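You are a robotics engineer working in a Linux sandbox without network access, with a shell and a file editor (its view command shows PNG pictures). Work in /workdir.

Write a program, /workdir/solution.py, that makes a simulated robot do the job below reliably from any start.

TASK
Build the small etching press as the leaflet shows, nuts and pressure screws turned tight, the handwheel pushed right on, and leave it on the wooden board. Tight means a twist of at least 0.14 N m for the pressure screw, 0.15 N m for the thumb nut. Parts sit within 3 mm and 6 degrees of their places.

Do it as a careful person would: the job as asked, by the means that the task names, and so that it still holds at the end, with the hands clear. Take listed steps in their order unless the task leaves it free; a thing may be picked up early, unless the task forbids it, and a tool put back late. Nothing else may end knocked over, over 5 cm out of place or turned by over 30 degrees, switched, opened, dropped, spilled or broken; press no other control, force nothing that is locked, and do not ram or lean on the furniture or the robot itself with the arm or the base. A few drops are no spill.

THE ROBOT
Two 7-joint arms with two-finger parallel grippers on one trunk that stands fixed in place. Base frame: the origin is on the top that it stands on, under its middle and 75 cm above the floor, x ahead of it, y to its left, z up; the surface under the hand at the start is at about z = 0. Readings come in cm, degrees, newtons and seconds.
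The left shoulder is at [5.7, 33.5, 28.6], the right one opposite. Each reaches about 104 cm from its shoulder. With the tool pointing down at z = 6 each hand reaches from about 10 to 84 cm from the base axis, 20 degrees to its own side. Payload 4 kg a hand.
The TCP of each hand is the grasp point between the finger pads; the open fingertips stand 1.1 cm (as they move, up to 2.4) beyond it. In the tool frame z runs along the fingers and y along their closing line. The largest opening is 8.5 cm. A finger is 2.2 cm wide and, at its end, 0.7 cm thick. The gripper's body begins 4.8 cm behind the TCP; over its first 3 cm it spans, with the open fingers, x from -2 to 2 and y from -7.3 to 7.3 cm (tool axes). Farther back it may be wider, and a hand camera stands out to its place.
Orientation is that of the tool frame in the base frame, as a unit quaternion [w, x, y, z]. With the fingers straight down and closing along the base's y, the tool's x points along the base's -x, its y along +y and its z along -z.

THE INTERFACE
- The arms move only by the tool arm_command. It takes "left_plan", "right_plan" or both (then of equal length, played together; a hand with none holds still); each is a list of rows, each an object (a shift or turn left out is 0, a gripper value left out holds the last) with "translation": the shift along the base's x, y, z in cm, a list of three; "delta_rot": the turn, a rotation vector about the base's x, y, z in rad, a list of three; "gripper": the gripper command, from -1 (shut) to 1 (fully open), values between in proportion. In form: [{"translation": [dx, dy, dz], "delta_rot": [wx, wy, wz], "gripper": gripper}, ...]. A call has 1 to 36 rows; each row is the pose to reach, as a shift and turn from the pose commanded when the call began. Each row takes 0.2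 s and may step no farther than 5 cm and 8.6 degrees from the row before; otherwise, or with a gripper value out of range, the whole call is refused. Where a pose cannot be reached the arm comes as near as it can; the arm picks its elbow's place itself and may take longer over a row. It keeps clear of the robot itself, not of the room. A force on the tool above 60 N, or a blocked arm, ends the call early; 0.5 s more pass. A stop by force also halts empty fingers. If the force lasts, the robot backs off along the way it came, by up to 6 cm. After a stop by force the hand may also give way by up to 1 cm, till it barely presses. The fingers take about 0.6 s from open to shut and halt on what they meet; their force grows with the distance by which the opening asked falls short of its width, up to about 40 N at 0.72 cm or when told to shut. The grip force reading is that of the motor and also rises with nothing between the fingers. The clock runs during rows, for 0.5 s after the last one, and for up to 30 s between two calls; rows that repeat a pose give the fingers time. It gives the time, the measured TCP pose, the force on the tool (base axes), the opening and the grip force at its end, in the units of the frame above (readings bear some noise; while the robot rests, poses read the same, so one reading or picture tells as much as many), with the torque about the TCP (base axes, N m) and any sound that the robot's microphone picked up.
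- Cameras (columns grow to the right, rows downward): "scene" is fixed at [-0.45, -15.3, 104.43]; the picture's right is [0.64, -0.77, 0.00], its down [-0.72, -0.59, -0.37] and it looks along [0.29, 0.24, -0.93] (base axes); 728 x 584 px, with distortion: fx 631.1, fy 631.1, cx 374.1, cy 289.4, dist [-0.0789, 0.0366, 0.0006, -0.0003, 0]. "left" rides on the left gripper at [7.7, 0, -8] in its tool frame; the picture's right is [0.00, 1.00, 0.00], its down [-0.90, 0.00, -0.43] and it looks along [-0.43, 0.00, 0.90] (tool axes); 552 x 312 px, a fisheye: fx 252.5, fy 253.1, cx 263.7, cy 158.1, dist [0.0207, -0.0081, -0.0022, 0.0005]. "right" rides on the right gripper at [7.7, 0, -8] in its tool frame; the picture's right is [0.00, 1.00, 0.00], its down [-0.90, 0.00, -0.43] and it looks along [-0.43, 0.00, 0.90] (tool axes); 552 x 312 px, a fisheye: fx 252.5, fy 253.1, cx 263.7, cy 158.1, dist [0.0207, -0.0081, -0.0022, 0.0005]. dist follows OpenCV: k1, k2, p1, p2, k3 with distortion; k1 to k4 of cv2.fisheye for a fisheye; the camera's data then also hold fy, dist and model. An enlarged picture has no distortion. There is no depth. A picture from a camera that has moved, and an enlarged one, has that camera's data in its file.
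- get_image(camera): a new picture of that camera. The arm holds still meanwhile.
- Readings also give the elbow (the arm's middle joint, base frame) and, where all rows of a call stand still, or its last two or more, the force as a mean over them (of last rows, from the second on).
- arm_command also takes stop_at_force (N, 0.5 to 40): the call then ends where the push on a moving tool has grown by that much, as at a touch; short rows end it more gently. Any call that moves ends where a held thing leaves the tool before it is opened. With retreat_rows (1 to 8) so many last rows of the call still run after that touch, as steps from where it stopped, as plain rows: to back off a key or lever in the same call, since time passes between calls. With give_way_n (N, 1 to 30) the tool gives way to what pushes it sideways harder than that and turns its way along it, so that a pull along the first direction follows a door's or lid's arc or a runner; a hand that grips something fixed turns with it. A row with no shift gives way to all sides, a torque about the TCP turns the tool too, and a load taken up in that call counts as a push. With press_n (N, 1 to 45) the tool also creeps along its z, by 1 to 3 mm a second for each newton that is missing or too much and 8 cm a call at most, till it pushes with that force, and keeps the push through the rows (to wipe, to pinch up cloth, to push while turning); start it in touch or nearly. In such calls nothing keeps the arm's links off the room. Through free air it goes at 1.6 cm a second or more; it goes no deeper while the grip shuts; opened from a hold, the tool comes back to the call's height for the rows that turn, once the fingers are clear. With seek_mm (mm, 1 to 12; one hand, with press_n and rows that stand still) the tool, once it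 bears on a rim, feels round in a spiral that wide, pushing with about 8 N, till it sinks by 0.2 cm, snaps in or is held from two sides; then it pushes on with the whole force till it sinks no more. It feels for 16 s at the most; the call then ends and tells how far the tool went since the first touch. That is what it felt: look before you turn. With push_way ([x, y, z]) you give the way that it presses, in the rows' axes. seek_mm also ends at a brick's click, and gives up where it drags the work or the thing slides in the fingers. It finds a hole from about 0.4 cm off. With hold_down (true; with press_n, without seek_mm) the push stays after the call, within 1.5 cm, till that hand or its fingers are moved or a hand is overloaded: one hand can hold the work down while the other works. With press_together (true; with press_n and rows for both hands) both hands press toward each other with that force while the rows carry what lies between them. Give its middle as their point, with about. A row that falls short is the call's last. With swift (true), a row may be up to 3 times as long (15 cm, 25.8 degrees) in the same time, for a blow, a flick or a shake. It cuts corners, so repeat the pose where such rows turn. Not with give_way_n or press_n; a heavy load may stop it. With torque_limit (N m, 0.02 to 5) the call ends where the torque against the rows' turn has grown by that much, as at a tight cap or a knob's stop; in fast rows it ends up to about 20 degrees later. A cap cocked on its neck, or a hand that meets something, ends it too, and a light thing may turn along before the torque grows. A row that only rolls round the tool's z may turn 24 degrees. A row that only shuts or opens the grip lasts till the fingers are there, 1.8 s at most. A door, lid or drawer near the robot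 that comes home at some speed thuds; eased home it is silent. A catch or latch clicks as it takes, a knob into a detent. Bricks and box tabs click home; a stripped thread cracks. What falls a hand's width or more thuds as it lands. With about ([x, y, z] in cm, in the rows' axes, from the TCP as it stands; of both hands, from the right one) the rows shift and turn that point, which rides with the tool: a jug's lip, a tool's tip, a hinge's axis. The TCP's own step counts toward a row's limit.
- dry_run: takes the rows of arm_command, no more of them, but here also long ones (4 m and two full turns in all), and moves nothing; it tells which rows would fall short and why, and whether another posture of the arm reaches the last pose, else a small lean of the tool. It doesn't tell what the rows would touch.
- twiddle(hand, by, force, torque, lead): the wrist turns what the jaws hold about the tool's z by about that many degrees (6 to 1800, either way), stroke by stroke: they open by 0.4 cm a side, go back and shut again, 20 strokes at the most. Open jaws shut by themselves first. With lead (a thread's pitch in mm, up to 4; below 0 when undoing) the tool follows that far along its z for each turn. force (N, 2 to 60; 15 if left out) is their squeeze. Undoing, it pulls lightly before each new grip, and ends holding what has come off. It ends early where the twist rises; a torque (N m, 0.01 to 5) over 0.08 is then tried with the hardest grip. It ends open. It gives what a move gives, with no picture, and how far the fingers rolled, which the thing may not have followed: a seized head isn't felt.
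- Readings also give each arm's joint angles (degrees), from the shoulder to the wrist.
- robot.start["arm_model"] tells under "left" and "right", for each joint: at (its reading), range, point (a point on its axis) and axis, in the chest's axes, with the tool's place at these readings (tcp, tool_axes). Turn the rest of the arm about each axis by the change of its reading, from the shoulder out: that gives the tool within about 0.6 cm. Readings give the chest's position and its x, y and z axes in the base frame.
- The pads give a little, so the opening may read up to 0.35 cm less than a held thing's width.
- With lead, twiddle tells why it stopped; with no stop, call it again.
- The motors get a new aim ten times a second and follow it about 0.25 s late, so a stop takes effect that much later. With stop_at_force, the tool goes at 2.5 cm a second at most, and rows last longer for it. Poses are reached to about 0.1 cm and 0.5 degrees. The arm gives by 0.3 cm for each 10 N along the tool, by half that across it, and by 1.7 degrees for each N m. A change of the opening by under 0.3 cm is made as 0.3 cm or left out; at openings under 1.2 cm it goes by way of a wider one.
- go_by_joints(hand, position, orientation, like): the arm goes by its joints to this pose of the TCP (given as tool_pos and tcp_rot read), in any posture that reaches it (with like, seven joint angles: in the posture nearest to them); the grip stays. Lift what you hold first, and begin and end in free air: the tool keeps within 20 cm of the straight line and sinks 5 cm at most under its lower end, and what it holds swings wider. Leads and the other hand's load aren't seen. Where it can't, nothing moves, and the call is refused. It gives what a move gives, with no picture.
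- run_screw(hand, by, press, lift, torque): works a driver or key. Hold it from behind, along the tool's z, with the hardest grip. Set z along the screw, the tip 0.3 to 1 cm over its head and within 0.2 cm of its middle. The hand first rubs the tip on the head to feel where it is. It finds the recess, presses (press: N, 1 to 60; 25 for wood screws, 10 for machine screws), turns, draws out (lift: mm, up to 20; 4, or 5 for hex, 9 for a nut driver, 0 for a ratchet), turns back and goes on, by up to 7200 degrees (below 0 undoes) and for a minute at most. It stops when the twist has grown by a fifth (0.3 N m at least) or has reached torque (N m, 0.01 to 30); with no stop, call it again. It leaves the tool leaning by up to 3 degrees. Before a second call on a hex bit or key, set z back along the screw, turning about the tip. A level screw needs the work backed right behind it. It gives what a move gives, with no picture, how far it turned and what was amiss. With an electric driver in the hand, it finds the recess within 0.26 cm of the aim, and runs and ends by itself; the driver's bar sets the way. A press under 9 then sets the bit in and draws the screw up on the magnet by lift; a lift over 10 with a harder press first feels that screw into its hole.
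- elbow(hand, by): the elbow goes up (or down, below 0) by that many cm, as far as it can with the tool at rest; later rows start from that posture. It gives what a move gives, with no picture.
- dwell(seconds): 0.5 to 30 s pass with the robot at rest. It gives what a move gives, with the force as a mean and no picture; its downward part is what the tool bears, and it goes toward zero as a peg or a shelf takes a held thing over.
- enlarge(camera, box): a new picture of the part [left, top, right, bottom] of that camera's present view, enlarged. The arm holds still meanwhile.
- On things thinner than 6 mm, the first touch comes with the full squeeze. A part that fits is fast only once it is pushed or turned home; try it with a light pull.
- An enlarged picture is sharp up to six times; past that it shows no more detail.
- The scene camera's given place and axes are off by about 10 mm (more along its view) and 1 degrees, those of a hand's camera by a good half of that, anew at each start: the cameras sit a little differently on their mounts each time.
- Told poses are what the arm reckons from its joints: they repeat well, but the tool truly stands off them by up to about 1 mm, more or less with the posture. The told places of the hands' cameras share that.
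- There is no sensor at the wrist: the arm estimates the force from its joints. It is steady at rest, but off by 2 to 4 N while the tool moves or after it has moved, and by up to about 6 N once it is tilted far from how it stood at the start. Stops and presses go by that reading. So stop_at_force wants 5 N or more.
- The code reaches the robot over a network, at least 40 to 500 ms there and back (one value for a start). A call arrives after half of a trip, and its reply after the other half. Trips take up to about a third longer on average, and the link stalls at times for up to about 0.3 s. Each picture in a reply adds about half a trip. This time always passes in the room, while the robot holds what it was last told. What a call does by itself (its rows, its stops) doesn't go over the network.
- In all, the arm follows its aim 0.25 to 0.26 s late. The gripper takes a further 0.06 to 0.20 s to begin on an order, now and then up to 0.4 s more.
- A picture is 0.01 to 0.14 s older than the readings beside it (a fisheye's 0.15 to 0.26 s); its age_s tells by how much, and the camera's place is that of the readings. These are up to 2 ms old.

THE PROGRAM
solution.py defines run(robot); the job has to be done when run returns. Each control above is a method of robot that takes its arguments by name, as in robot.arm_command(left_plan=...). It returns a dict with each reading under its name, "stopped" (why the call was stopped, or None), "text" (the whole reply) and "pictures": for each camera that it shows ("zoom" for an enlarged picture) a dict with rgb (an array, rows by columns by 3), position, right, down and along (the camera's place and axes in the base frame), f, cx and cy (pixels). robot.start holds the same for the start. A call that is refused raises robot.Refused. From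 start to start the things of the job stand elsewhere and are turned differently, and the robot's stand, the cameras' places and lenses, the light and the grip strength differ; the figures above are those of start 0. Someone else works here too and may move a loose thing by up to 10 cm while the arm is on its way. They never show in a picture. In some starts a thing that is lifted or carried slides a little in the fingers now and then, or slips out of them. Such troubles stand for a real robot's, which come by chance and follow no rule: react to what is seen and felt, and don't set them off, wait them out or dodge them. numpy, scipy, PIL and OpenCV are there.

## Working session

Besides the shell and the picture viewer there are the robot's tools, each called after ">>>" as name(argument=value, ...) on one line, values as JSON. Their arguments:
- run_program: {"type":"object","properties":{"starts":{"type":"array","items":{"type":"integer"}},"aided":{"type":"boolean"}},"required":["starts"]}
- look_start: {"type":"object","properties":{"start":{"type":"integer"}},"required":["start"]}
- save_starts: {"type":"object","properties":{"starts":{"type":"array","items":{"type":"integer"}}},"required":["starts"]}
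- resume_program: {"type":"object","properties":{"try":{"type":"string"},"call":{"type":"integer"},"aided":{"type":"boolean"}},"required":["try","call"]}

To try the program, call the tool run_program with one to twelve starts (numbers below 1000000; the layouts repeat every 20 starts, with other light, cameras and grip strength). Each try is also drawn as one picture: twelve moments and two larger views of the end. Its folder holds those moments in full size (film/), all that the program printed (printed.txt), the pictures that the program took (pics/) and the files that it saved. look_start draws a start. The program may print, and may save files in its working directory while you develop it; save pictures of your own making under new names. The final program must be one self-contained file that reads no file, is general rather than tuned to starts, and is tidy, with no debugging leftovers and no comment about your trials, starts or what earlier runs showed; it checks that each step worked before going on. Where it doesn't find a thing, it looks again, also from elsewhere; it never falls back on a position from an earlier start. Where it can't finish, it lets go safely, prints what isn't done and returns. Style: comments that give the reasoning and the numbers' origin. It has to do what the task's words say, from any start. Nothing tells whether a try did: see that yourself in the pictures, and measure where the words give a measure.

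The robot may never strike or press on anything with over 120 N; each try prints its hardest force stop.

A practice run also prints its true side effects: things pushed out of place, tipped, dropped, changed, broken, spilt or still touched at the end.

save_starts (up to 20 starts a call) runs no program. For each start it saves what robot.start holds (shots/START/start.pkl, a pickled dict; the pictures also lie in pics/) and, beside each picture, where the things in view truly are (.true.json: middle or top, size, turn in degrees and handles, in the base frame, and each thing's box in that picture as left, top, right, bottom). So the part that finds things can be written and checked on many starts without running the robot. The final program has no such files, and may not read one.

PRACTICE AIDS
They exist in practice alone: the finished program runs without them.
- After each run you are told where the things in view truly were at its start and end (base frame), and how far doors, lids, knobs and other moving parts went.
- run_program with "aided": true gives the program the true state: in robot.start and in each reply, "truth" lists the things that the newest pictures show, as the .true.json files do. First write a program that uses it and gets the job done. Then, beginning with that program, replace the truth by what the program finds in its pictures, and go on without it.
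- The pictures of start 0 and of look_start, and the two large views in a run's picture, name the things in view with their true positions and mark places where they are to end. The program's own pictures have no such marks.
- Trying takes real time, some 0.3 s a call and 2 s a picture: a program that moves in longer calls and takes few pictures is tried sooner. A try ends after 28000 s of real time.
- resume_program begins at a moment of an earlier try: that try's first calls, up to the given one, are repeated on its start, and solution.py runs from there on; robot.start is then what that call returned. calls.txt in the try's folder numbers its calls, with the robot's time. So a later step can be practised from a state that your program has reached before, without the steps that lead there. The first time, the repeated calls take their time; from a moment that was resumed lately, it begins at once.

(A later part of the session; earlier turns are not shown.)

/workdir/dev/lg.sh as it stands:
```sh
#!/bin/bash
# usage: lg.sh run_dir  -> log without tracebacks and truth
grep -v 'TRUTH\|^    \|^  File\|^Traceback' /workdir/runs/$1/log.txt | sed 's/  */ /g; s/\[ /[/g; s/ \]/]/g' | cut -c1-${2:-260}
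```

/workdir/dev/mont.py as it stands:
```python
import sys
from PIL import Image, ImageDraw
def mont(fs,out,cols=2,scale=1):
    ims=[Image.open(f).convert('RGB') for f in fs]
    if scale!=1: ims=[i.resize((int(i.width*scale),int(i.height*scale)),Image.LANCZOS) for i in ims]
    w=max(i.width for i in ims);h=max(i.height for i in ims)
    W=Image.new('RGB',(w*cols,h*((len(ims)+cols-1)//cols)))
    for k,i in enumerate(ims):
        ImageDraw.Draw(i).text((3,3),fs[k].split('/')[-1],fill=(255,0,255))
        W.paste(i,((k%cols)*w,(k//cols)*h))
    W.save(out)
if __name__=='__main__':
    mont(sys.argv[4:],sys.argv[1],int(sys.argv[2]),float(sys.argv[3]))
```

```bash
cd /workdir && dev/lg.sh 014_start23 300| sed -n '/STATE 9/,$p' | head -70
```

```text
STATE 9 after call 309
[309|518s] plan bridge 2.244 left [44.989 -17.419 3.203] [-0. -0.06 0.14] 0.000
[313|524s] take [44.946 -17.305 1.964] [0.05 0.32 0.35] -> v047_take
[317|530s] shut left [44.95 -17.31 3.2] [-0.23 0.34 0.57] F [0.4 1.7 1.4] M [-0.01, 0.03, -0.05] w 7.410 25.500
[323|538s] held [37.282 1.088 12.485] [0.19 -0.14 0.58] 0.939 slid [-0.078 0.007 0.035] [-0.19 0.09 -0.12] -> v048_held
[324|538s] frame [31.776 1.076 0.9] [0.02 -0.06 0.12] 0.930
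[329|543s] off [-0.034 0.05 0.079] [0.52 0.036 0.008]
[330|545s] in -0.05 left [37.24 1.11 10.3] [-0.34 -0.34 -0.] F [0.5 1.7 0.3] M [-0.27, -0.02, -0.01] w 7.410 25.800
[333|548s] frame [31.754 1.048 0.888] [-0.01 -0.04 0.14] 0.916
[334|548s] measure [37.256 1.088 9.098] [0.05 0.82 0.09] 0.937 [5.508 0.026 8.206] [0.05 0.86 -0.05] -> v049_measure
STATE 10 after call 334
[334|548s] plan bridge 3.400 right [44.968 -28.609 3.207] [0.13 0.01 -179.98] 0.000
[341|566s] take [44.952 -28.592 1.97] [0.14 0.2 -0.19] -> v050_take
[345|572s] shut right [44.94 -28.58 3.18] [0. 0.9 -179.88] F [-1.9 0.7 2.] M [-0.23, -0.19, 0.13] w 7.410 25.200
[350|579s] held [26.243 0.935 12.421] [3.12 -0.98 -179.78] 0.982 slid [0.009 0.026 0.099] [-0.29 1.64 0.27] -> v051_held
[351|579s] frame [31.867 1.049 0.901] [0.02 -0.05 -0.06] 0.886
[356|584s] off [0.01 -0.041 0.004] [0.379 0.122 0.015]
[357|586s] in 0.01 right [26.33 1.09 10.42] [-2.34 0. -179.87] F [-3. 2. -0.3] M [-0.24, -0.29, 0.13] w 7.410 25.500
[360|589s] frame [31.865 1.057 0.908] [0.04 -0.05 -0.06] 0.908
[361|589s] measure [26.329 1.081 9.066] [0.29 0.78 -0.11] 0.952 [-5.529 0.024 8.163] [0.25 0.83 -0.05] -> v052_measure
STATE 11 after call 361
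[361|589s] plan thumb nut 0.908 right [39.987 -14.483 3.68] [-0.01 -0.02 -104.81] 0.600
[366|598s] take [40.04 -14.47 0.932] [-0.03 0.08 -0.05] -> v053_take
[371|605s] shut right [40.05 -14.46 3.67] [-0.13 0.13 -105.11] F [-0.1 1.2 2.5] M [-0.39, -0.1, 0.0] w 2.050 25.800
[376|612s] held [37.359 3.697 12.] [0.03 0.15 -120.44] 0.907 slid [-0.004 0.009 0.169] [0.03 -0.21 0.32] -> v054_held
[377|612s] frame [31.842 1.036 0.921] [0.06 -0.04 0.02] 0.881
[382|616s] off [-0.021 -0.053 -0.007] [0.059 0.078 0.115]
 <383 arm_command> stopped in row 8 (right hand): the force on the tool changed by as much as was asked; the commanded pose now lies on the row's line, as far along as the tool got
[383|619s] in 0.66 right [37.32 3.76 13.14] [0.53 -0.26 -104.54] F [-0.9 1.2 1.6] M [-0.19, -0.19, 0.04] w 2.050 25.600
 <384 twiddle> fingers rolled: 720.0 | strokes: 5
[385|667s] measure [37.294 3.699 9.974] [-0.06 -0.12 -1.67] 1.000 [5.459 2.671 9.047] [-0.12 -0.08 -1.69] -> v055_measure
[385|667s] turned 720.0 False 0.45 -135.4 right [37.3 3.75 13.05] [-0.37 0.12 74.47] F [-2.6 1.2 -0.4] M [-0.27, -0.24, 0.15] w 3.160 0.000
 <387 twiddle> fingers rolled: 720.0 | strokes: 5
[388|725s] measure [37.311 3.7 9.781] [0.06 -0.13 -2.28] 1.000 [5.476 2.671 8.854] [-0.01 -0.09 -2.3] -> v056_measure
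[388|725s] turned 720.0 False 0.25 -135.8 right [37.32 3.72 12.65] [0.25 -0.25 73.74] F [-1.5 1.9 0.6] M [-0.41, -0.27, 0.04] w 3.160 0.000
 <392 twiddle> fingers rolled: 720.0 | strokes: 5
[393|785s] measure [37.331 3.678 9.6] [-0.19 -0.1 28.09] 1.000 [5.496 2.649 8.672] [-0.25 -0.04 28.07] -> v057_measure
[393|785s] turned 720.0 False 0.07 -135.9 right [37.34 3.74 12.45] [-0.25 0.25 73.74] F [-0.5 1.8 0.1] M [-0.34, -0.09, 0.11] w 3.160 0.100
 <396 twiddle> fingers rolled: 412.0 | strokes: 5 | stopped: the grip shut on nothing
[397|850s] measure [37.181 3.689 9.825] [0.17 -0.07 6.94] 0.344 [5.346 2.661 8.897] [0.11 -0.03 6.92] -> v058_measure
[399|852s] NOT DONE
[415|894s] survey bed 0
[415|894s] survey upper roller 0
[415|894s] survey lower roller 0
[415|894s] survey guide roller 0
[415|894s] survey handwheel 0 [23.803 -30.872 4.883] [-0.03 0.33 0.2]
[415|894s] survey bridge 0
[415|894s] survey pressure screw 0 [31.804 -27.865 0.897] [0.02 0. 27.14] [31.799 -33.875 0.896] [-0.02 0.03 0.34]
[415|894s] survey bearing block 0
[415|894s] survey thumb nut 1 [39.992 -31.153 0.898] [-0.01 0.03 -0.3] [40.003 -25.549 0.899] [0.02 -0. 0.2] [40.058 -20.096 0.898] [-0.02 -0.02 7.71]
[415|894s] survey -> v059_survey
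[415|894s] survey -> v060_survey
[415|894s] survey -> v061_survey
[415|894s] survey -> v062_survey
[416|894s] plan thumb nut 0.925 right [40.003 -25.55 3.68] [0.02 0.02 -104.8] 0.600
[419|902s] take [39.986 -25.674 0.944] [-0.04 0.09 29.77] -> v063_take
[424|908s] shut right [40. -25.69 3.71] [0. 0.26 -105.11] F [0. 0.8 3.] M [-0.22, -0.04, -0.02] w 2.050 25.700
[429|915s] held [37.34 3.779 12.115] [-0.36 -0.57 -119.87] 0.941 slid [0.041 0.01 -0.036] [-0.12 -0.54 0.08] -> v064_held
[430|915s] frame [33.118 1.119 0.905] [-0. -0.02 -3.04] 0.592 -> v065_frame
[433|919s] off [0.003 0.02 0.049] [-0.229 0.016 0.136]
 <434 arm_command> stopped in row 5 (right hand): the force on the tool changed by as much as was asked; the commanded pose now lies on the row's line, as far along as the tool got
[434|920s] in 1.35 right [38.71 3.48 13.6] [0.13 0.27 -107.82] F [-2.4 1.8 1.7] M [-0.57, -0.29, 0.09] w 2.050 26.000
 <435 arm_command> the right tool went since the first touch: [0.1, -0.09, -0.08]
 <436 arm_command> stopped in row 4 (right hand): the force on the tool changed by as much as was asked; the commanded pose now lies on the row's line, as far along as the tool got
[436|939s] sought 1.25 right [38.8 3.34 13.5] [0.67 0.4 -107.66] F [-1.3 2.5 0.1] M [-0.25, 0.01, 0.03] w 2.050 25.800
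[439|941s] held [38.743 3.554 12.317] [-0.29 -0.46 -122.99] 0.919 slid [-0.001 0.001 -0.112] [0.16 -0.49 0.35] -> v066_held
[440|941s] frame [32.952 0.925 0.908] [0.01 0. -4.97] 0.875
[445|946s] off [0.06 -0.103 0.04] [-0.219 -0.075 0.168]
 <446 arm_command> stopped in row 5 (right hand): the force on the tool changed by as much as was asked; the commanded pose now lies on the row's line, as far along as the tool got
[446|948s] in 1.34 right [38.6 3.04 13.48] [1.34 0.81 -109.63] F [-2.4 0.4 -0.2] M [-0.32, -0.27, 0.09] w 2.050 26.100
```

```bash
cd /workdir && dev/lg.sh 014_start26 300| sed -n '/STATE 11/,$p' | head -90
```

```text
STATE 11 after call 369
[369|613s] plan thumb nut 0.909 right [40.026 -15.06 3.681] [0.02 -0.03 -105.38] 0.600
[373|621s] take [40.019 -15.014 0.933] [-0.09 -0.02 0.17] -> v053_take
[377|627s] shut right [40.01 -15. 3.76] [0. -0.26 -104.95] F [1.1 -0.5 1.4] M [0.1, 0.08, 0.04] w 2.040 24.500
[382|634s] held [37.371 8.757 12.015] [-0.45 0.06 -119.95] 0.847 slid [0.014 0.012 0.004] [0.06 -0.12 -0.] -> v054_held
[383|634s] frame [31.763 6.105 0.883] [0.05 0.06 0.11] 0.867
[388|640s] off [0.027 0.02 -0.044] [-0.125 0.188 -0.222]
 <389 arm_command> stopped in row 6 (right hand): the force on the tool changed by as much as was asked; the commanded pose now lies on the row's line, as far along as the tool got
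[389|642s] in 0.68 right [37.29 8.83 12.94] [0. 0.13 -105.11] F [1.2 -1.1 1.] M [0.15, 0.09, 0.09] w 2.040 24.300
 <390 twiddle> fingers rolled: 720.0 | strokes: 5
[391|690s] measure [37.252 8.765 9.947] [0.12 0.2 -1.07] 0.934 [5.484 2.657 9.067] [0.07 0.13 -1.17] -> v055_measure
[391|690s] turned 720.0 False 0.47 -141.4 right [37.27 8.82 12.81] [-0.25 -0.49 74.63] F [0.5 -0.2 0.7] M [-0.04, 0.02, -0.03] w 3.150 0.100
 <395 twiddle> fingers rolled: 720.0 | strokes: 5
[396|750s] measure [37.273 8.77 9.722] [0.09 -0.09 28.44] 0.978 [5.505 2.662 8.843] [0.03 -0.14 28.33] -> v056_measure
[396|750s] turned 720.0 False 0.24 -141.4 right [37.32 8.83 12.56] [0.25 0.74 74.4] F [-0.1 -0.6 0.2] M [0.09, 0.02, 0.11] w 3.150 0.000
 <398 twiddle> fingers rolled: 720.0 | strokes: 5
[399|808s] measure [37.25 8.761 9.548] [0.1 0.16 -0.1] 0.959 [5.482 2.653 8.668] [0.05 0.1 -0.21] -> v057_measure
[399|808s] turned 720.0 False 0.07 -142.5 right [37.25 8.76 12.39] [-0.61 0.12 73.74] F [1. -0.2 -0.5] M [0.09, 0.11, 0.06] w 3.150 0.000
 <401 twiddle> fingers rolled: 520.0 | strokes: 5
[402|870s] measure [37.309 8.742 9.564] [0.12 -0.06 19.46] 0.990 [5.541 2.634 8.685] [0.06 -0.12 19.35] -> v058_measure
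[402|870s] turned 520.0 False 0.08 -99.1 right [37.33 8.71 12.27] [-0.14 -0.42 124.46] F [0.3 0.5 0.9] M [0.01, -0.02, 0.0] w 3.110 0.100
 <404 twiddle> fingers rolled: 149.0 | strokes: 5 | stopped: the twist at the wrist rose to the torque asked for
[405|910s] measure [37.319 8.737 9.561] [0.03 0.02 -11.38] 0.982 [5.551 2.629 8.682] [-0.01 -0.05 -11.49] -> v059_measure
[405|910s] turned 149.0 True 0.08 -107.0 right [37.3 8.8 12.32] [0.27 -0.41 113.41] F [-0.2 -1.6 0.6] M [0.33, -0.06, -0.04] w 3.070 0.000
 <407 twiddle> fingers rolled: 676.0 | strokes: 6
[408|987s] measure [37.333 8.747 9.553] [0.06 0.07 15.56] 0.962 [5.565 2.639 8.674] [0. 0.01 15.45] -> v060_measure
[408|987s] turned 676.0 False 0.07 -77.3 right [37.33 8.76 12.27] [0.16 -0.16 149.73] F [-1. -1.2 0.3] M [0.26, -0.26, -0.01] w 3.150 0.000
 <410 twiddle> fingers rolled: 236.0 | strokes: 5 | stopped: it turns too hard, or the strokes slip, at about 0.24 N m
[411|1033s] measure [37.298 8.813 9.568] [-0.21 0.09 13.38] 0.982 [5.53 2.705 8.688] [-0.27 0.03 13.27] -> v061_measure
[411|1033s] turned 236.0 False 0.09 18.8 right [37.28 8.75 12.36] [-0.13 0.13 -101.28] F [-0.1 -0.6 0.5] M [0.09, 0.0, -0.03] w 3.150 0.100
 <413 twiddle> fingers rolled: 647.0 | strokes: 9
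[414|1115s] measure [37.343 8.753 9.544] [0.2 0.06 11.34] 0.955 [5.575 2.645 8.664] [0.14 -0. 11.23] -> v062_measure
[414|1115s] turned 647.0 False 0.06 -82.6 right [37.33 8.75 12.24] [0.3 -0.75 142.8] F [0.5 -1.4 0.4] M [0.31, -0.06, 0.15] w 3.150 0.100
 <416 twiddle> fingers rolled: 651.0 | strokes: 7
[417|1180s] measure [37.283 8.769 9.521] [0.01 0.04 9.35] 0.981 [5.515 2.661 8.641] [-0.04 -0.02 9.25] -> v063_measure
[417|1180s] turned 651.0 False 0.04 -175.5 right [37.3 8.76 12.23] [0.23 0. 30.85] F [-0.5 0.7 0.6] M [0.04, -0.08, -0.02] w 3.110 0.000
 <419 twiddle> fingers rolled: 315.0 | strokes: 8
[420|1255s] measure [37.363 8.797 9.539] [0. -0.26 8.82] 0.995 [5.595 2.689 8.66] [-0.05 -0.32 8.71] -> v064_measure
[420|1255s] turned 315.0 False 0.06 -7.9 right [37.31 8.74 12.23] [-0.14 0.14 -128.56] F [-0.3 0.6 0.5] M [-0.09, 0.02, 0.0] w 3.070 0.100
 <422 twiddle> fingers rolled: 452.0 | strokes: 9 | stopped: the twist at the wrist rose to the torque asked for
[423|1334s] measure [37.302 8.784 9.533] [-0.16 -0.05 5.98] 0.986 [5.534 2.676 8.653] [-0.21 -0.11 5.88] -> v065_measure
[423|1334s] turned 452.0 True 0.05 56.6 right [37.28 8.79 12.3] [0.12 0. -50.41] F [-1.9 0.8 1.6] M [0.1, -0.15, 0.02] w 3.150 0.100
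 <425 twiddle> fingers rolled: 720.0 | strokes: 5
[426|1393s] measure [37.348 8.692 9.561] [0.08 0.02 4.39] 0.995 [5.58 2.584 8.681] [0.03 -0.04 4.28] -> v066_measure
[426|1393s] turned 720.0 False 0.08 -93.5 right [37.33 8.74 12.25] [-0. 0.43 129.33] F [-1. -1.3 -0.2] M [0.33, -0.06, 0.07] w 3.150 0.100
[429|1397s] NOT DONE
[445|1436s] survey bed 0
[445|1436s] survey upper roller 0
[445|1436s] survey lower roller 0
[445|1436s] survey guide roller 0
[445|1436s] survey handwheel 0 [23.759 -25.928 4.888] [-0.02 0.22 0.23]
[445|1436s] survey bridge 0
[445|1436s] survey pressure screw 0 [31.754 -22.926 0.897] [-0. 0.01 0.6] [31.756 -28.938 0.897] [-0.03 0. 0.55]
[445|1436s] survey bearing block 0
[445|1436s] survey thumb nut 1 [39.952 -26.223 0.898] [-0.01 0.06 -0.] [40.454 -5.67 0.898] [0.01 0.06 9.68] [39.97 -20.619 0.899] [0.01 -0.01 -0.2]
[445|1436s] survey -> v067_survey
[445|1436s] survey -> v068_survey
[445|1436s] survey -> v069_survey
[445|1436s] survey -> v070_survey
[446|1436s] plan thumb nut 0.925 right [39.969 -20.619 3.68] [0.02 -0. -105.2] 0.600
[450|1447s] take [39.999 -20.61 0.922] [-0.07 -0.03 -0.05] -> v071_take
[454|1453s] missed right [40. -20.61 3.66] [0.4 -0.4 -105.11] F [-1.4 0.8 1.4] M [-0.11, -0.22, 0.12] w 0.000 19.800
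[456|1457s] plan thumb nut 0.867 right [39.997 -20.607 3.703] [-0.02 -0.09 -105.05] 0.600
[460|1463s] gone -> v072_gone
[476|1499s] survey bed 0
[476|1499s] survey upper roller 0
[476|1499s] survey lower roller 0
[476|1499s] survey guide roller 0
[476|1499s] survey handwheel 0 [23.731 -25.925 4.888] [-0.02 0.2 0.16]
[476|1499s] survey bridge 0
[476|1499s] survey pressure screw 0 [31.734 -22.912 0.898] [0.03 0.01 24.25] [31.733 -28.932 0.897] [-0.02 0.01 0.76]
[476|1499s] survey bearing block 0
[476|1499s] survey thumb nut 1 [39.929 -26.213 0.898] [-0.01 0.05 0.2] [40.451 -5.667 0.898] [0.01 0.06 9.78] [35.072 -26.299 0.898] [-0.01 -0.01 22.45]
[476|1499s] survey -> v073_survey
[476|1499s] survey -> v074_survey
[476|1499s] survey -> v075_survey
[476|1499s] survey -> v076_survey
[477|1499s] plan thumb nut 0.935 right [39.932 -26.213 3.679] [-0.05 0.03 -104.8] 0.600
[481|1511s] take [39.992 -26.235 0.934] [-0.07 -0.02 -0.] -> v077_take
[485|1517s] shut right [39.96 -26.24 3.7] [0.4 -0.13 -104.7] F [-0.3 0.5 1.3] M [0.07, -0.02, -0.02] w 2.040 24.700
[490|1525s] held [37.285 8.784 12.064] [-0.7 -0.36 -120.25] 0.814 slid [0.073 0.012 -0.025] [0.22 -0.46 0.05] -> v078_held
[491|1525s] frame [31.772 6.1 0.882] [0.03 0.05 -0.57] 0.823
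[496|1531s] off [-0.028 -0.029 0.068] [-0.278 0.099 0.156]
 <497 arm_command> stopped in row 4 (right hand): the force on the tool changed by as much as was asked; the commanded pose now lies on the row's line, as far along as the tool got
[497|1532s] in 1.37 right [37.2 8.6 13.6] [0. 0. -105.37] F [-0.9 -0.4 1.] M [0.03, 0.0, 0.06] w 2.040 24.200
 <498 arm_command> the right tool went since the first touch: [0.07, -0.02, -0.11]
 <499 arm_command> stopped in row 4 (right hand): the force on the tool changed by as much as was asked; the commanded pose now lies on the row's line, as far along as the tool got
[499|1551s] sought 1.24 right [37.34 8.5 13.47] [0.79 0.53 -105.27] F [-1.8 1.6 -1.1] M [-0.04, -0.27, -0.06] w 2.040 24.700
[502|1553s] held [37.336 8.681 12.207] [-0.39 -0.69 -121.17] 0.825 slid [-0.018 0. -0.133] [-0.22 -0.6 0.28] -> v079_held
[503|1553s] frame [31.771 6.131 0.893] [0.04 0.07 -0.63] 0.835
```

```bash
cd /workdir && for n in 22 25 27; do echo == $n; dev/lg.sh 014_start$n 300| sed -n '/STATE 11/,/STATE 17/p' | grep 'twiddle\|measure\|STATE\|shut\| in \|SLIP\|NOT' | sed 's/.*twiddle> fingers/   /; s/-> v.*//; s/\] measure \[[^]]*\] \[[^]]*\]/] meas/; s/ F \[.*w / w /; s/the twist at the wrist rose to the torque asked for/TORQUE/' | awk '/^    rolled/{printf "%s ", $0; next}{print}' ; done | cut -c1-200
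```

```text
== 22
STATE 11 after call 390
[398|668s] shut left [35. -25.58 3.71] [-0.37 -0.12 74.63] w 2.050 31.900
 <408 arm_command> stopped in row 8 (left hand): the force on the tool changed by as much as was asked; the commanded pose now lies on the row's line, as far along as the tool got
[408|680s] in 0.67 left [32.31 3.8 12.93] [-0.25 0. 75.05] w 2.050 31.900
    rolled: 720.0 | strokes: 6 [410|738s] meas 0.974 [5.489 2.667 9.059] [-0.02 0.01 -0.43] 
    rolled: 720.0 | strokes: 6 [413|796s] meas 0.979 [5.489 2.66 8.821] [0. 0.04 -1.49] 
    rolled: 720.0 | strokes: 6 [417|856s] meas 0.972 [5.492 2.655 8.655] [-0.02 -0.14 28.6] 
    rolled: 2.0 | strokes: 2 | stopped: TORQUE [420|869s] meas 0.967 [5.486 2.676 8.671] [0.08 0.15 21.27] 
STATE 12 after call 422
[431|884s] shut left [34.99 -19.98 3.8] [0.13 0. 104.63] w 2.050 32.200
 <443 arm_command> stopped in row 7 (left hand): the force on the tool changed by as much as was asked; the commanded pose now lies on the row's line, as far along as the tool got
[443|898s] in 0.67 left [32.32 -1.54 13.01] [0.53 0.26 104.54] w 2.050 31.800
    rolled: 720.0 | strokes: 5 [445|946s] meas 0.987 [5.506 -2.675 9.031] [-0.14 -0.08 1.59] 
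    rolled: 720.0 | strokes: 5 [448|1004s] meas 0.994 [5.516 -2.662 8.845] [-0.13 0.05 31.54] 
    rolled: 720.0 | strokes: 5 [451|1062s] meas 0.980 [5.533 -2.67 8.62] [-0.13 -0.02 2.28] 
    rolled: 2.0 | strokes: 2 | stopped: TORQUE [454|1084s] meas 0.977 [5.498 -2.723 8.642] [0.11 -0.14 -6.97] 
STATE 13 after call 456
[467|1109s] shut right [34.91 -31.28 3.69] [-0.13 0.13 -104.95] w 2.050 31.600
 <478 arm_command> stopped in row 7 (right hand): the force on the tool changed by as much as was asked; the commanded pose now lies on the row's line, as far along as the tool got
[478|1123s] in 0.67 right [21.25 3.71 12.91] [0. 0. -104.95] w 2.050 31.700
    rolled: 720.0 | strokes: 5 [480|1171s] meas 0.995 [-5.562 2.678 9.051] [-0.05 0.05 -0.55] 
    rolled: 720.0 | strokes: 5 [483|1229s] meas 0.971 [-5.561 2.683 8.854] [0.06 0. -0.14] 
    rolled: 720.0 | strokes: 5 [486|1287s] meas 0.972 [-5.565 2.696 8.651] [-0.02 0.08 -0.69] 
    rolled: 212.0 | strokes: 5 | stopped: TORQUE [489|1334s] meas 0.978 [-5.494 2.705 8.642] [-0.11 -0.12 17.29] 
    rolled: 354.0 | strokes: 7 | stopped: TORQUE [492|1384s] meas 0.977 [-5.497 2.706 8.652] [-0.12 -0.08 15.1] 
    rolled: 180.0 | strokes: 4 | stopped: TORQUE [495|1411s] meas 0.966 [-5.504 2.719 8.644] [-0.07 -0.08 -14.23] 
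    rolled: 450.0 | strokes: 8 | stopped: TORQUE [498|1476s] meas 0.976 [-5.537 2.711 8.648] [0.05 0.27 12.06] 
    rolled: 661.0 | strokes: 7 | stopped: TORQUE [501|1548s] meas 0.952 [-5.491 2.75 8.626] [0.09 -0. 7.98] 
    rolled: 364.0 | strokes: 9 [504|1615s] meas 0.988 [-5.551 2.768 8.651] [0.18 0.07 5.14] 
    rolled: 361.0 | strokes: 5 | stopped: TORQUE [507|1668s] meas 0.953 [-5.493 2.739 8.631] [-0.17 0.11 31.85] 
    rolled: 1.0 | strokes: 2 | stopped: TORQUE [510|1680s] meas 0.926 [-5.476 2.755 8.638] [-0.11 0. 4.33] 
STATE 14 after call 512
[553|1778s] shut right [41.07 -10.52 3.78] [-0.25 -0.25 -81.65] w 2.050 32.000
 <564 arm_command> stopped in row 9 (right hand): the force on the tool changed by as much as was asked; the commanded pose now lies on the row's line, as far along as the tool got
[564|1792s] in 0.70 right [21.24 -1.59 13.03] [-0.25 -0.25 -75.46] w 2.050 31.200
    rolled: 720.0 | strokes: 5 [566|1840s] meas 0.971 [-5.502 -2.736 9.081] [-0.09 -0.05 2.11] 
    rolled: 720.0 | strokes: 5 [569|1899s] meas 0.971 [-5.509 -2.713 8.877] [-0.04 -0.05 1.81] 
    rolled: 720.0 | strokes: 5 [572|1959s] meas 0.976 [-5.49 -2.709 8.673] [-0.1 -0.22 2.23] 
    rolled: 487.0 | strokes: 7 [575|2026s] meas 0.990 [-5.477 -2.71 8.659] [0. 0.12 15.27] 
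    rolled: 124.0 | strokes: 5 | stopped: TORQUE [578|2061s] meas 0.954 [-5.466 -2.683 8.652] [-0.03 -0.04 14.73] 
    rolled: 173.0 | strokes: 4 | stopped: TORQUE [581|2088s] meas 0.926 [-5.461 -2.683 8.651] [-0.11 -0.1 13.49] 
    rolled: 179.0 | strokes: 4 | stopped: TORQUE [584|2116s] meas 0.943 [-5.459 -2.675 8.653] [0.1 -0.15 11.52] 
    rolled: 172.0 | strokes: 5 | stopped: TORQUE [587|2152s] meas 0.960 [-5.463 -2.685 8.65] [-0.03 -0.06 10.83] 
    rolled: 175.0 | strokes: 4 | stopped: TORQUE [590|2182s] meas 0.941 [-5.463 -2.677 8.65] [0. -0.07 9.49] 
    rolled: 2.0 | strokes: 2 | stopped: TORQUE [593|2195s] meas 0.977 [-5.462 -2.678 8.65] [-0.03 -0.08 9.57] 
STATE 15 after call 595
[606|2226s] shut left [26.77 -27.84 6.78] [0.13 0. 105.11] w 2.890 31.900
 <619 arm_command> stopped in row 4 (left hand): the force on the tool changed by as much as was asked; the commanded pose now lies on the row's line, as far along as the tool got
[619|2239s] in 0.83 left [32.32 1.12 15.18] [-0.66 0.53 104.54] w 2.890 32.000
    rolled: 720.0 | strokes: 5 [621|2288s] meas 0.940 [5.584 -0.046 8.15] [0.46 0.18 -0.46] 
    rolled: 720.0 | strokes: 5 [624|2347s] meas 0.946 [5.579 -0.099 7.959] [-0.27 0.01 -0.37] 
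    rolled: 683.0 | strokes: 6 | stopped: TORQUE [627|2414s] meas 0.978 [5.58 -0.065 7.715] [-0.1 0.1 1.48] 
    rolled: 2.0 | strokes: 2 | stopped: TORQUE [631|2428s] meas 0.922 [5.599 -0.043 7.699] [-0.07 -0.06 30.91] 
STATE 16 after call 633
[641|2446s] shut left [26.77 -33.98 6.84] [0.33 0. -165.18] w 2.890 31.700
 <654 arm_command> stopped in row 6 (left hand): the force on the tool changed by as much as was asked; the commanded pose now lies on the row's line, as far along as the tool got
[654|2460s] in 0.91 left [21.18 1.13 15.25] [1.17 -0.34 -166.44] w 2.890 31.400
 <656 arm_command> stopped in row 4 (left hand): the force on the tool changed by as much as was asked; the commanded pose now lies on the row's line, as far along as the tool got
    rolled: 720.0 | strokes: 5 [658|2527s] meas 0.927 [-5.513 -0.065 8.229] [0.09 -0.04 -0.33] 
    rolled: 720.0 | strokes: 6 [663|2589s] meas 0.965 [-5.53 -0.066 7.968] [-0.09 0.1 28.74] 
    rolled: 682.0 | strokes: 7 | stopped: TORQUE [666|2656s] meas 0.946 [-5.553 -0.092 7.718] [-0.08 0.21 30.23] 
    rolled: 2.0 | strokes: 2 | stopped: TORQUE [669|2668s] meas 0.976 [-5.527 -0.069 7.714] [-0.1 0.14 29.11] 
[677|2679s] meas 0.687 [0.08 -0.135 3.729] [-0.2 0.26 -0.01] 
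[685|2692s] shut left [26.81 -7.48 7.92] [-0.34 -0.23 -0.92] w 1.190 31.600
[693|2700s] meas 0.811 [0.015 0.186 3.858] [0.43 0.03 0.56] 
 <702 arm_command> stopped in row 4 (left hand): the force on the tool changed by as much as was asked; the commanded pose now lies on the row's line, as far along as the tool got
[707|2721s] meas 0.811 [-0.01 0.166 4.007] [-0.47 -0.56 0.32] 
[714|2731s] shut left [26.89 9.69 7.94] [-0. 0.18 179.54] w 1.190 32.300
[722|2740s] meas 0.714 [-0.007 0.061 4.032] [-0.52 -0.71 0.14] 
STATE 17 after call 722
== 25
STATE 11 after call 382
[391|642s] shut right [42.39 -5.06 3.69] [-0.13 0.13 -105.37] w 2.040 42.800
 <403 arm_command> stopped in row 6 (right hand): the force on the tool changed by as much as was asked; the commanded pose now lies on the row's line, as far along as the tool got
[403|655s] in 0.68 right [37.33 8.83 12.91] [-0.13 0.13 -104.86] w 2.040 43.000
    rolled: 720.0 | strokes: 5 [405|703s] meas 0.971 [5.535 2.68 9.054] [-0.01 0.04 29.19] 
    rolled: 720.0 | strokes: 5 [408|762s] meas 1.000 [5.521 2.673 8.847] [-0.1 0.15 -0.33] 
    rolled: 720.0 | strokes: 5 [411|820s] meas 0.974 [5.506 2.651 8.666] [0.01 0.23 28.57] 
    rolled: 2.0 | strokes: 2 | stopped: TORQUE [414|833s] meas 1.000 [5.523 2.701 8.664] [0.05 -0.01 -10.45] 
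STATE 12 after call 416
[424|853s] shut right [40. -20.59 3.72] [-0.25 -0.25 -75.3] w 2.040 42.400
 <436 arm_command> stopped in row 6 (right hand): the force on the tool changed by as much as was asked; the commanded pose now lies on the row's line, as far along as the tool got
[436|867s] in 0.67 right [37.29 3.38 12.95] [-0.25 0. -75.05] w 2.040 43.200
    rolled: 720.0 | strokes: 5 [438|915s] meas 0.974 [5.495 -2.732 9.069] [0.1 -0.16 0.97] 
    rolled: 720.0 | strokes: 5 [441|973s] meas 0.962 [5.502 -2.747 8.852] [-0. -0.09 1.45] 
    rolled: 720.0 | strokes: 5 [445|1033s] meas 0.995 [5.493 -2.756 8.654] [-0.06 -0.03 0.89] 
    rolled: 2.0 | strokes: 2 | stopped: TORQUE [448|1045s] meas 0.995 [5.49 -2.739 8.636] [0.09 -0.16 -9.11] 
STATE 13 after call 450
[458|1064s] shut right [36.32 -7.51 3.74] [0.13 0.13 -99.33] w 2.040 42.800
 <470 arm_command> stopped in row 9 (right hand): the force on the tool changed by as much as was asked; the commanded pose now lies on the row's line, as far along as the tool got
[470|1078s] in 0.63 right [26.33 8.8 12.92] [-0.4 1.19 -105.52] w 2.040 42.600
    rolled: 720.0 | strokes: 5 [472|1126s] meas 0.992 [-5.497 2.685 9.025] [-0.06 0.05 -1.41] 
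    rolled: 720.0 | strokes: 5 [475|1184s] meas 0.991 [-5.507 2.687 8.831] [-0.04 0.01 27.63] 
    rolled: 720.0 | strokes: 5 [478|1242s] meas 0.979 [-5.511 2.684 8.637] [0.03 0.07 -1.34] 
    rolled: 2.0 | strokes: 2 | stopped: TORQUE [482|1264s] meas 0.982 [-5.453 2.769 8.635] [-0.12 -0.19 -10.07] 
STATE 14 after call 484
[493|1281s] shut right [40.01 -26.2 3.74] [-0.37 -0.37 -75.46] w 2.040 41.800
 <503 arm_command> stopped in row 8 (right hand): the force on the tool changed by as much as was asked; the commanded pose now lies on the row's line, as far along as the tool got
[503|1294s] in 0.63 right [26.3 3.35 12.94] [-0.37 0. -75.62] w 2.040 43.100
    rolled: 720.0 | strokes: 5 [505|1342s] meas 0.953 [-5.454 -2.739 9.05] [0.04 -0.16 1.51] 
    rolled: 720.0 | strokes: 5 [508|1401s] meas 0.991 [-5.434 -2.744 8.86] [0.08 -0.08 1.71] 
    rolled: 720.0 | strokes: 5 [511|1459s] meas 0.980 [-5.434 -2.759 8.651] [0.01 -0.04 1.09] 
    rolled: 2.0 | strokes: 2 | stopped: TORQUE [514|1472s] meas 0.978 [-5.444 -2.751 8.633] [0.11 -0.02 21.23] 
STATE 15 after call 516
[524|1490s] shut right [31.77 -22.89 6.78] [0. 0.13 -104.79] w 2.890 42.800
 <537 arm_command> stopped in row 5 (right hand): the force on the tool changed by as much as was asked; the commanded pose now lies on the row's line, as far along as the tool got
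[537|1504s] in 0.72 right [37.37 6.27 15.37] [0.4 0.93 -104.95] w 2.890 43.000
    rolled: 720.0 | strokes: 5 [539|1554s] meas 0.941 [5.371 -0.071 8.195] [0.2 -0.17 28.59] 
    rolled: 720.0 | strokes: 5 [542|1614s] meas 0.959 [5.359 -0.092 7.958] [0.23 -0.05 -0.5] 
    rolled: 720.0 | strokes: 5 [545|1675s] meas 0.954 [5.368 -0.083 7.717] [0.21 -0.13 0.04] 
    rolled: 31.0 | strokes: 2 | stopped: TORQUE [548|1690s] meas 0.924 [5.393 -0.094 7.707] [0.09 -0.03 19.36] 
    rolled: 2.0 | strokes: 2 | stopped: TORQUE [551|1703s] meas 0.945 [5.381 -0.093 7.713] [0.16 -0.03 19.01] 
STATE 16 after call 553
[562|1720s] shut right [31.83 -28.83 6.78] [0.17 0. 164.94] w 2.920 42.700
 <575 arm_command> stopped in row 7 (right hand): the force on the tool changed by as much as was asked; the commanded pose now lies on the row's line, as far along as the tool got
[575|1735s] in 0.84 right [26.25 6.11 15.17] [-0.67 -1.33 165.06] w 2.890 42.300
    rolled: 720.0 | strokes: 6 [577|1795s] meas 0.995 [-5.556 0.035 8.206] [0.04 0.11 -0.27] 
    rolled: 720.0 | strokes: 6 [580|1856s] meas 0.990 [-5.548 0.029 7.958] [0.05 0.08 28.97] 
    rolled: 687.0 | strokes: 7 | stopped: TORQUE [583|1925s] meas 0.965 [-5.534 0.035 7.701] [-0.15 -0.04 3.04] 
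    rolled: 2.0 | strokes: 2 | stopped: TORQUE [586|1938s] meas 0.952 [-5.527 0.029 7.712] [-0.15 -0.06 2.05] 
[594|1948s] meas 0.694 [0.055 -0.059 3.83] [-0.52 -0.01 -0.19] 
STATE 17 after call 594
== 27
STATE 11 after call 361
[370|768s] shut left [40.04 -15.64 3.77] [0.37 0.12 75.05] w 2.030 37.800
 <382 arm_command> stopped in row 8 (left hand): the force on the tool changed by as much as was asked; the commanded pose now lies on the row's line, as far along as the tool got
[382|786s] in 0.66 left [37.34 13.82 12.91] [-0.12 0. 75.14] w 2.030 38.200
    rolled: 720.0 | strokes: 6 [384|844s] meas 0.953 [5.486 2.683 9.076] [-0. 0.02 -0.7] 
    rolled: 720.0 | strokes: 6 [387|904s] meas 0.964 [5.482 2.676 8.874] [0.07 -0.04 -1.31] 
    rolled: 720.0 | strokes: 6 [390|964s] meas 0.990 [5.476 2.683 8.67] [0.11 -0.02 -1.25] 
    rolled: 2.0 | strokes: 2 | stopped: TORQUE [393|978s] meas 0.965 [5.469 2.686 8.673] [0.06 0.13 -9.53] 
STATE 12 after call 395
[404|1000s] shut left [34.98 -1.62 3.8] [-0. -0.26 105.27] w 2.030 37.700
 <416 arm_command> stopped in row 6 (left hand): the force on the tool changed by as much as was asked; the commanded pose now lies on the row's line, as far along as the tool got
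[416|1017s] in 0.70 left [37.33 8.34 12.99] [-0. -0.13 105.27] w 2.030 37.900
    rolled: 720.0 | strokes: 5 [418|1065s] meas 0.995 [5.523 -2.682 9.065] [-0.14 -0.14 -0.2] 
    rolled: 720.0 | strokes: 5 [421|1125s] meas 0.993 [5.533 -2.643 8.865] [-0.07 -0.15 29.35] 
    rolled: 720.0 | strokes: 5 [424|1184s] meas 0.958 [5.533 -2.655 8.684] [-0.02 -0.13 -0.58] 
    rolled: 2.0 | strokes: 2 | stopped: TORQUE [427|1207s] meas 0.969 [5.5 -2.726 8.662] [0.07 0.02 19.64] 
STATE 13 after call 429
[438|1228s] shut left [39.96 -9.96 3.78] [-0. 0. 75.05] w 2.030 37.900
 <450 arm_command> stopped in row 6 (left hand): the force on the tool changed by as much as was asked; the commanded pose now lies on the row's line, as far along as the tool got
[450|1246s] in 0.71 left [26.34 13.88 12.99] [0.12 0. 75.05] w 2.030 37.700
    rolled: 720.0 | strokes: 5 [452|1296s] meas 0.990 [-5.51 2.744 9.067] [-0.14 -0.15 -1.] 
    rolled: 720.0 | strokes: 5 [455|1355s] meas 0.990 [-5.488 2.774 8.875] [-0.17 -0.18 -0.77] 
    rolled: 720.0 | strokes: 5 [458|1415s] meas 0.962 [-5.495 2.767 8.676] [-0.1 -0.23 -1.42] 
    rolled: 2.0 | strokes: 2 | stopped: TORQUE [462|1439s] meas 0.985 [-5.56 2.701 8.681] [0.17 0.01 20.97] 
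STATE 14 after call 464
[473|1461s] shut left [39.96 -21.29 3.69] [0.13 0.13 104.79] w 2.030 37.400
 <474 arm_command> stopped in row 4 (left hand): the held thing left the tool; the commanded pose is now the measured one
[474|1463s] SLIPPED left [39.94 -21.24 6.68] [0.13 0.13 104.79] w 0.000 28.700
[498|1515s] shut right [40.05 -20.89 3.76] [0.12 0. -75.94] w 2.030 37.200
 <510 arm_command> stopped in row 8 (right hand): the force on the tool changed by as much as was asked; the commanded pose now lies on the row's line, as far along as the tool got
[510|1534s] in 0.69 right [26.32 8.49 12.96] [0.49 0.25 -75.05] w 2.030 38.000
    rolled: 720.0 | strokes: 5 [512|1582s] meas 0.970 [-5.483 -2.737 9.08] [0.09 -0.11 30.94] 
    rolled: 720.0 | strokes: 5 [515|1642s] meas 0.983 [-5.49 -2.741 8.878] [0.04 -0.16 31.16] 
    rolled: 720.0 | strokes: 5 [518|1701s] meas 0.978 [-5.491 -2.75 8.669] [-0.01 -0.18 31.99] 
    rolled: 2.0 | strokes: 2 | stopped: TORQUE [521|1715s] meas 0.962 [-5.506 -2.748 8.662] [0.06 0.16 -7.97] 
STATE 15 after call 523
[531|1737s] shut right [31.86 -17.83 6.79] [0. 0.13 -104.54] w 2.870 37.700
 <542 arm_command> stopped in row 4 (right hand): the force on the tool changed by as much as was asked; the commanded pose now lies on the row's line, as far along as the tool got
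[542|1752s] in 0.88 right [37.43 11.12 15.23] [0.66 0.8 -105.68] w 2.870 38.100
 <544 arm_command> stopped in row 5 (right hand): the force on the tool changed by as much as was asked; the commanded pose now lies on the row's line, as far along as the tool got
    rolled: 720.0 | strokes: 5 [546|1822s] meas 0.953 [5.603 0.016 8.197] [-0.08 0.02 -0.92] 
    rolled: 720.0 | strokes: 5 [549|1883s] meas 0.947 [5.596 0.034 7.966] [0.01 0.12 28.65] 
    rolled: 682.0 | strokes: 6 | stopped: TORQUE [553|1952s] meas 0.986 [5.626 0.029 7.715] [0.03 0.04 0.63] 
    rolled: 1.0 | strokes: 2 | stopped: TORQUE [556|1966s] meas 0.984 [5.619 0.024 7.713] [0.05 0.02 -0.45] 
STATE 16 after call 558
[566|1985s] shut right [31.83 -23.9 6.75] [0.17 0.33 165.07] w 2.870 37.800
 <577 arm_command> stopped in row 6 (right hand): the force on the tool changed by as much as was asked; the commanded pose now lies on the row's line, as far along as the tool got
[577|2001s] in 0.94 right [26.32 11.16 15.21] [-0.33 0.17 164.6] w 2.870 38.000
 <579 arm_command> stopped in row 4 (right hand): the force on the tool changed by as much as was asked; the commanded pose now lies on the row's line, as far along as the tool got
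    rolled: 720.0 | strokes: 6 [581|2079s] meas 0.961 [-5.493 -0.025 8.233] [0.13 -0.18 0.01] 
    rolled: 720.0 | strokes: 6 [584|2141s] meas 0.995 [-5.479 -0.016 7.973] [0.03 -0.2 0.2] 
    rolled: 684.0 | strokes: 7 | stopped: TORQUE [587|2210s] meas 0.994 [-5.456 -0.059 7.707] [0.04 -0.23 29.77] 
    rolled: 1.0 | strokes: 2 | stopped: TORQUE [590|2224s] meas 0.991 [-5.483 -0.046 7.702] [0.02 -0.12 0.12] 
[597|2232s] meas 0.832 [0.066 -0.061 3.758] [-0.25 0.34 0.1] 
STATE 17 after call 597
```

```bash
cd /workdir && cat dev/x_5.py; dev/lg.sh 010_start0 250 | grep -i -A14 probe | head -70
```

```text
def thread(job, step, pitch, torque, probe=False):
    plan, held = job.fetch(step)
    arm, seat = plan.arm, step.seat @ plan.put_turn
    shape = step.kind.shape
    job.travel(arm, shift(z=step.entry + 1.5) @ job.frame @ seat @ inv(held))
    held = job.sight(arm, step, held)
    goal = job.frame @ seat @ inv(held)
    for above in (0.9, 0.5):
        arm.move(shift(z=step.entry + above) @ goal)
    arm.settle(shift(z=step.entry + 0.2) @ goal, 0.025, 3)
    log('off', (arm.pose - goal)[:3, 3], turn_of(arm.pose @ inv(goal)))
    arm.move(goal, step=0.1, stop_at_force=6)
    st(arm, 'in'); log('off', (arm.pose - goal)[:3, 3])
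    def pic():
        p = arm.look(padded(shape, job.frame @ seat, 2.5))
        pose, match = fit(shape, p, shift(z=(arm.pose - goal)[2, 3]) @ job.frame @ seat, [.1, .1, .3, 2, 2, 20], 0.3, job.things())
        log('pic', p, shape, pose, match, inv(job.frame) @ pose)
        return pose
    pic()
    for k in range(8):
        r = arm.note(job.robot.twiddle(hand=arm.side, by=720, lead=pitch, torque=torque))
        st(arm, 'tw'); log('off', (arm.pose - goal)[:3, 3], arm.joints)
        pose = pic()
        arm.settle(shift(z=pose[2, 3] - (job.frame @ seat)[2, 3]) @ goal, 0.05, 2)
        if 'rose' in r['text']: break
    if probe:
        here = arm.pose
        for a in (-6, -4, -2, 0, 1, 2):
            arm.move(here @ turn(z=a)); st(arm, f'free {a}')
        arm.move(here @ turn(z=-2)); arm.move(here); arm.grip(0); st(arm, 'shut')
        here = arm.pose
        for a in range(12):
            arm.play([{'delta_rot': [0, 0, -0.009]}] * 3); st(arm, f'held {a}')
            if arm.reply[arm.side + '_moment'][2] > 0.5: break
        arm.grip(3.0 + (shape is SCREW)); pic()
    job.let_go(arm, plan.grip.width)
    job.built.append(Part(step.kind, step.seat))
def run(robot):
    job, k = resumed(robot, 0, '/workdir/runs/008_start0/state11.pkl')
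    arm = job.busy
    job.loose.remove(min((p for p in job.loose if p.kind.name == 'thumb nut'), key=lambda p: abs(p.pose[1, 3] + 15.6)))
    job.built.append(Part(STEPS[11].kind, STEPS[11].seat))
    job.let_go(arm, 2.1)
    note(robot.start.get('truth'))
    for k in (12, 13, 14):
        thread(job, STEPS[k], 1.0, 0.25, k == 12)
    save_state(job, 15)
    for k in (15, 16):
        thread(job, STEPS[k], 1.25, 0.25, k == 15)
    save_state(job, 17)
    note(job.robot.get_image(camera=job.busy.side).get('truth'))
```

```bash
cd /workdir && dev/lg.sh 010_start0 250 | grep 'free\|held [0-9]\|shut' | sed 's/\[[^]]*\] \[\([^]]*\)\] F/\1 F/' | head -44; for n in 23 26 22 25 27; do echo $n; dev/lg.sh 014_start$n | grep turned | sed 's/.*M \[[^,]*,[^,]*, \([^]]*\)\].*/\1/' | tr '\n' ' '; echo; done
```

```text
[12|932s] shut left 0.13 0.13 104.38 F [1. -0.5 2.1] M [0.02, 0.27, 0.04] w 2.030 39.700
[39|1141s] free -6 left 0.4 0.4 110.62 F [1.3 -1.6 0.6] M [0.15, 0.36, 0.04] w 3.120 0.200
[40|1142s] free -4 left 0.4 0.4 108.96 F [2.3 0. -0.4] M [-0.04, 0.45, 0.07] w 3.120 0.000
[41|1143s] free -2 left 0.4 0.4 107.08 F [2.2 -0.8 0.4] M [0.11, 0.45, -0.01] w 3.120 0.000
[42|1144s] free 0 left 0.4 0.4 104.7 F [1.3 0.2 0.5] M [-0.08, 0.28, -0.06] w 3.120 0.100
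[43|1145s] free 1 left 0.4 0.4 103.65 F [0.5 -0.2 0.9] M [-0.03, 0.14, 0.01] w 3.120 0.200
[44|1146s] free 2 left 0.39 0.39 102.66 F [1.1 -1.7 1.4] M [0.25, 0.23, -0.05] w 3.120 0.100
[47|1149s] shut left 0.13 0. 103.65 F [5.8 2.3 1.6] M [-0.2, 0.07, -0.77] w 2.360 39.800
[48|1150s] held 0 left -0.13 0. 102.82 F [4. 2.4 2.4] M [-0.23, -0.01, -0.71] w 2.320 40.200
[49|1152s] held 1 left -0.13 0. 102.91 F [3.9 2.4 2.3] M [-0.23, -0.02, -0.72] w 2.320 40.200
[50|1153s] held 2 left -0. -0.26 102.91 F [2.4 2.7 5.7] M [-0.03, -0.13, -0.3] w 2.070 40.000
[51|1154s] held 3 left -0. -0.13 102.91 F [1.3 1.3 4.1] M [-0.09, -0.04, -0.12] w 2.070 39.500
[52|1155s] held 4 left 0.13 -0.13 102.59 F [1.5 1.5 3.8] M [-0.07, -0.05, 0.1] w 2.070 39.600
[53|1156s] held 5 left 0.13 -0.13 101.93 F [0.4 0.6 3.9] M [0.04, -0.11, 0.1] w 2.070 39.800
[54|1158s] held 6 left 0.13 -0.13 101.28 F [-0.4 0.5 3.6] M [0.03, -0.22, 0.08] w 2.070 39.200
[55|1159s] held 7 left -0. 0. 101.2 F [-0.5 0.5 3.7] M [0.01, -0.26, 0.09] w 2.070 40.000
[56|1160s] held 8 left -0.13 -0.13 100.71 F [-0.5 3.6 4.3] M [-0.02, -0.26, 0.09] w 2.070 39.900
[57|1161s] held 9 left 0.13 -0.13 99.82 F [1.5 2. 3.8] M [-0.02, -0.23, 0.04] w 2.070 40.500
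[58|1162s] held 10 left 0.13 -0.13 99.49 F [1.6 1.9 3.6] M [-0.04, -0.19, 0.06] w 2.070 39.500
[59|1163s] held 11 left 0.13 0. 98.76 F [-0.1 0.1 4.3] M [0.07, -0.21, 0.07] w 2.070 39.200
[72|1184s] shut left 0.25 -0.12 76.03 F [1.3 -0.1 2.7] M [-0.02, 0.35, -0.06] w 2.030 39.400
[109|1412s] shut left -0.12 -0.12 74.89 F [4.1 1.8 2.5] M [-0.22, 0.78, -0.02] w 2.030 39.600
[145|1629s] shut left 0.25 0. 75.37 F [1.3 -0.5 1.6] M [0.13, 0.4, -0.04] w 2.890 39.400
[165|1834s] free -6 left -0. 0.62 80.67 F [2.4 -0.5 -0.4] M [0.2, 0.39, 0.06] w 4.280 0.000
[166|1835s] free -4 left 0.37 0.62 78.96 F [2.2 -0.7 -0.4] M [0.18, 0.36, 0.08] w 4.280 0.000
[167|1836s] free -2 left 0.37 0.62 76.67 F [1.6 -0.3 -0.6] M [0.09, 0.31, 0.07] w 4.280 0.100
[168|1837s] free 0 left -0.12 0.49 74.79 F [1.1 1.4 -1.2] M [-0.21, 0.28, 0.07] w 4.280 0.100
[169|1838s] free 1 left 0.37 0.61 73.74 F [1.8 1.2 -1.4] M [-0.15, 0.41, 0.03] w 4.280 0.000
[170|1839s] free 2 left -0.12 0.61 72.75 F [1. 0.7 0.] M [-0.02, 0.32, 0.01] w 4.280 0.100
[173|1842s] shut left -0. 0.86 74.88 F [1.9 -0.9 -2.3] M [0.01, 0.07, 0.02] w 2.930 40.100
[174|1843s] held 0 left -0. 0.86 74.79 F [0.9 -0.7 -2.5] M [-0.01, 0.17, 0.16] w 2.930 39.200
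[175|1844s] held 1 left -0. 0.86 74.06 F [0.8 -0.1 -3.3] M [-0.04, 0.19, 0.24] w 2.930 39.800
[176|1846s] held 2 left -0. 0.86 74.06 F [0.8 -0.1 -3.4] M [-0.05, 0.19, 0.26] w 2.930 40.000
[177|1847s] held 3 left -0. 0.86 73.49 F [0.6 -0.5 -2.7] M [-0.01, 0.21, 0.23] w 2.930 39.600
[178|1848s] held 4 left -0. 0.86 72.91 F [0.4 0.3 -3.] M [-0.13, 0.16, 0.29] w 2.930 40.200
[179|1849s] held 5 left -0. 0.86 72.27 F [0.8 -0.1 -2.] M [-0.04, 0.24, 0.27] w 2.930 39.800
[180|1850s] held 6 left -0. 0.86 72.27 F [0.7 -0.4 -2.2] M [-0.05, 0.27, 0.56] w 2.930 39.300
[193|1868s] shut left -0.12 -0.12 75.05 F [2. 0.1 1.4] M [-0.06, 0.49, 0.02] w 2.890 39.800
23
0.15 0.04 0.11 
26
-0.03 0.11 0.06 0.0 -0.04 -0.01 -0.03 0.15 -0.02 0.0 0.02 0.07 
22
-0.02 0.01 0.19 -0.04 0.18 0.03 0.05 0.02 -0.05 -0.06 -0.05 -0.06 0.0 0.04 -0.03 -0.12 -0.06 -0.13 -0.09 0.02 0.03 0.05 0.05 0.01 -0.1 -0.04 -0.07 -0.03 0.01 -0.05 -0.1 0.0 -0.05 -0.13 -0.16 -0.18 -0.09 
25
0.02 0.14 0.1 0.18 0.04 0.16 0.05 0.14 0.07 0.15 0.07 0.04 0.06 0.17 0.21 -0.03 0.06 0.06 0.12 0.09 0.17 0.17 0.08 0.07 0.08 
27
-0.01 0.09 0.06 0.02 0.04 0.11 0.04 0.05 0.09 0.16 0.13 0.11 -0.03 0.02 0.01 0.11 0.01 0.13 0.13 0.05 0.11 0.07 0.09 0.15 
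```

```bash
cd /workdir && python3 dev/mont.py /tmp/a.png 3 1 runs/014_start23/v057_measure.jpg runs/014_start23/v058_measure.jpg runs/014_start23/v065_frame.jpg
```

```text
(no output)
```

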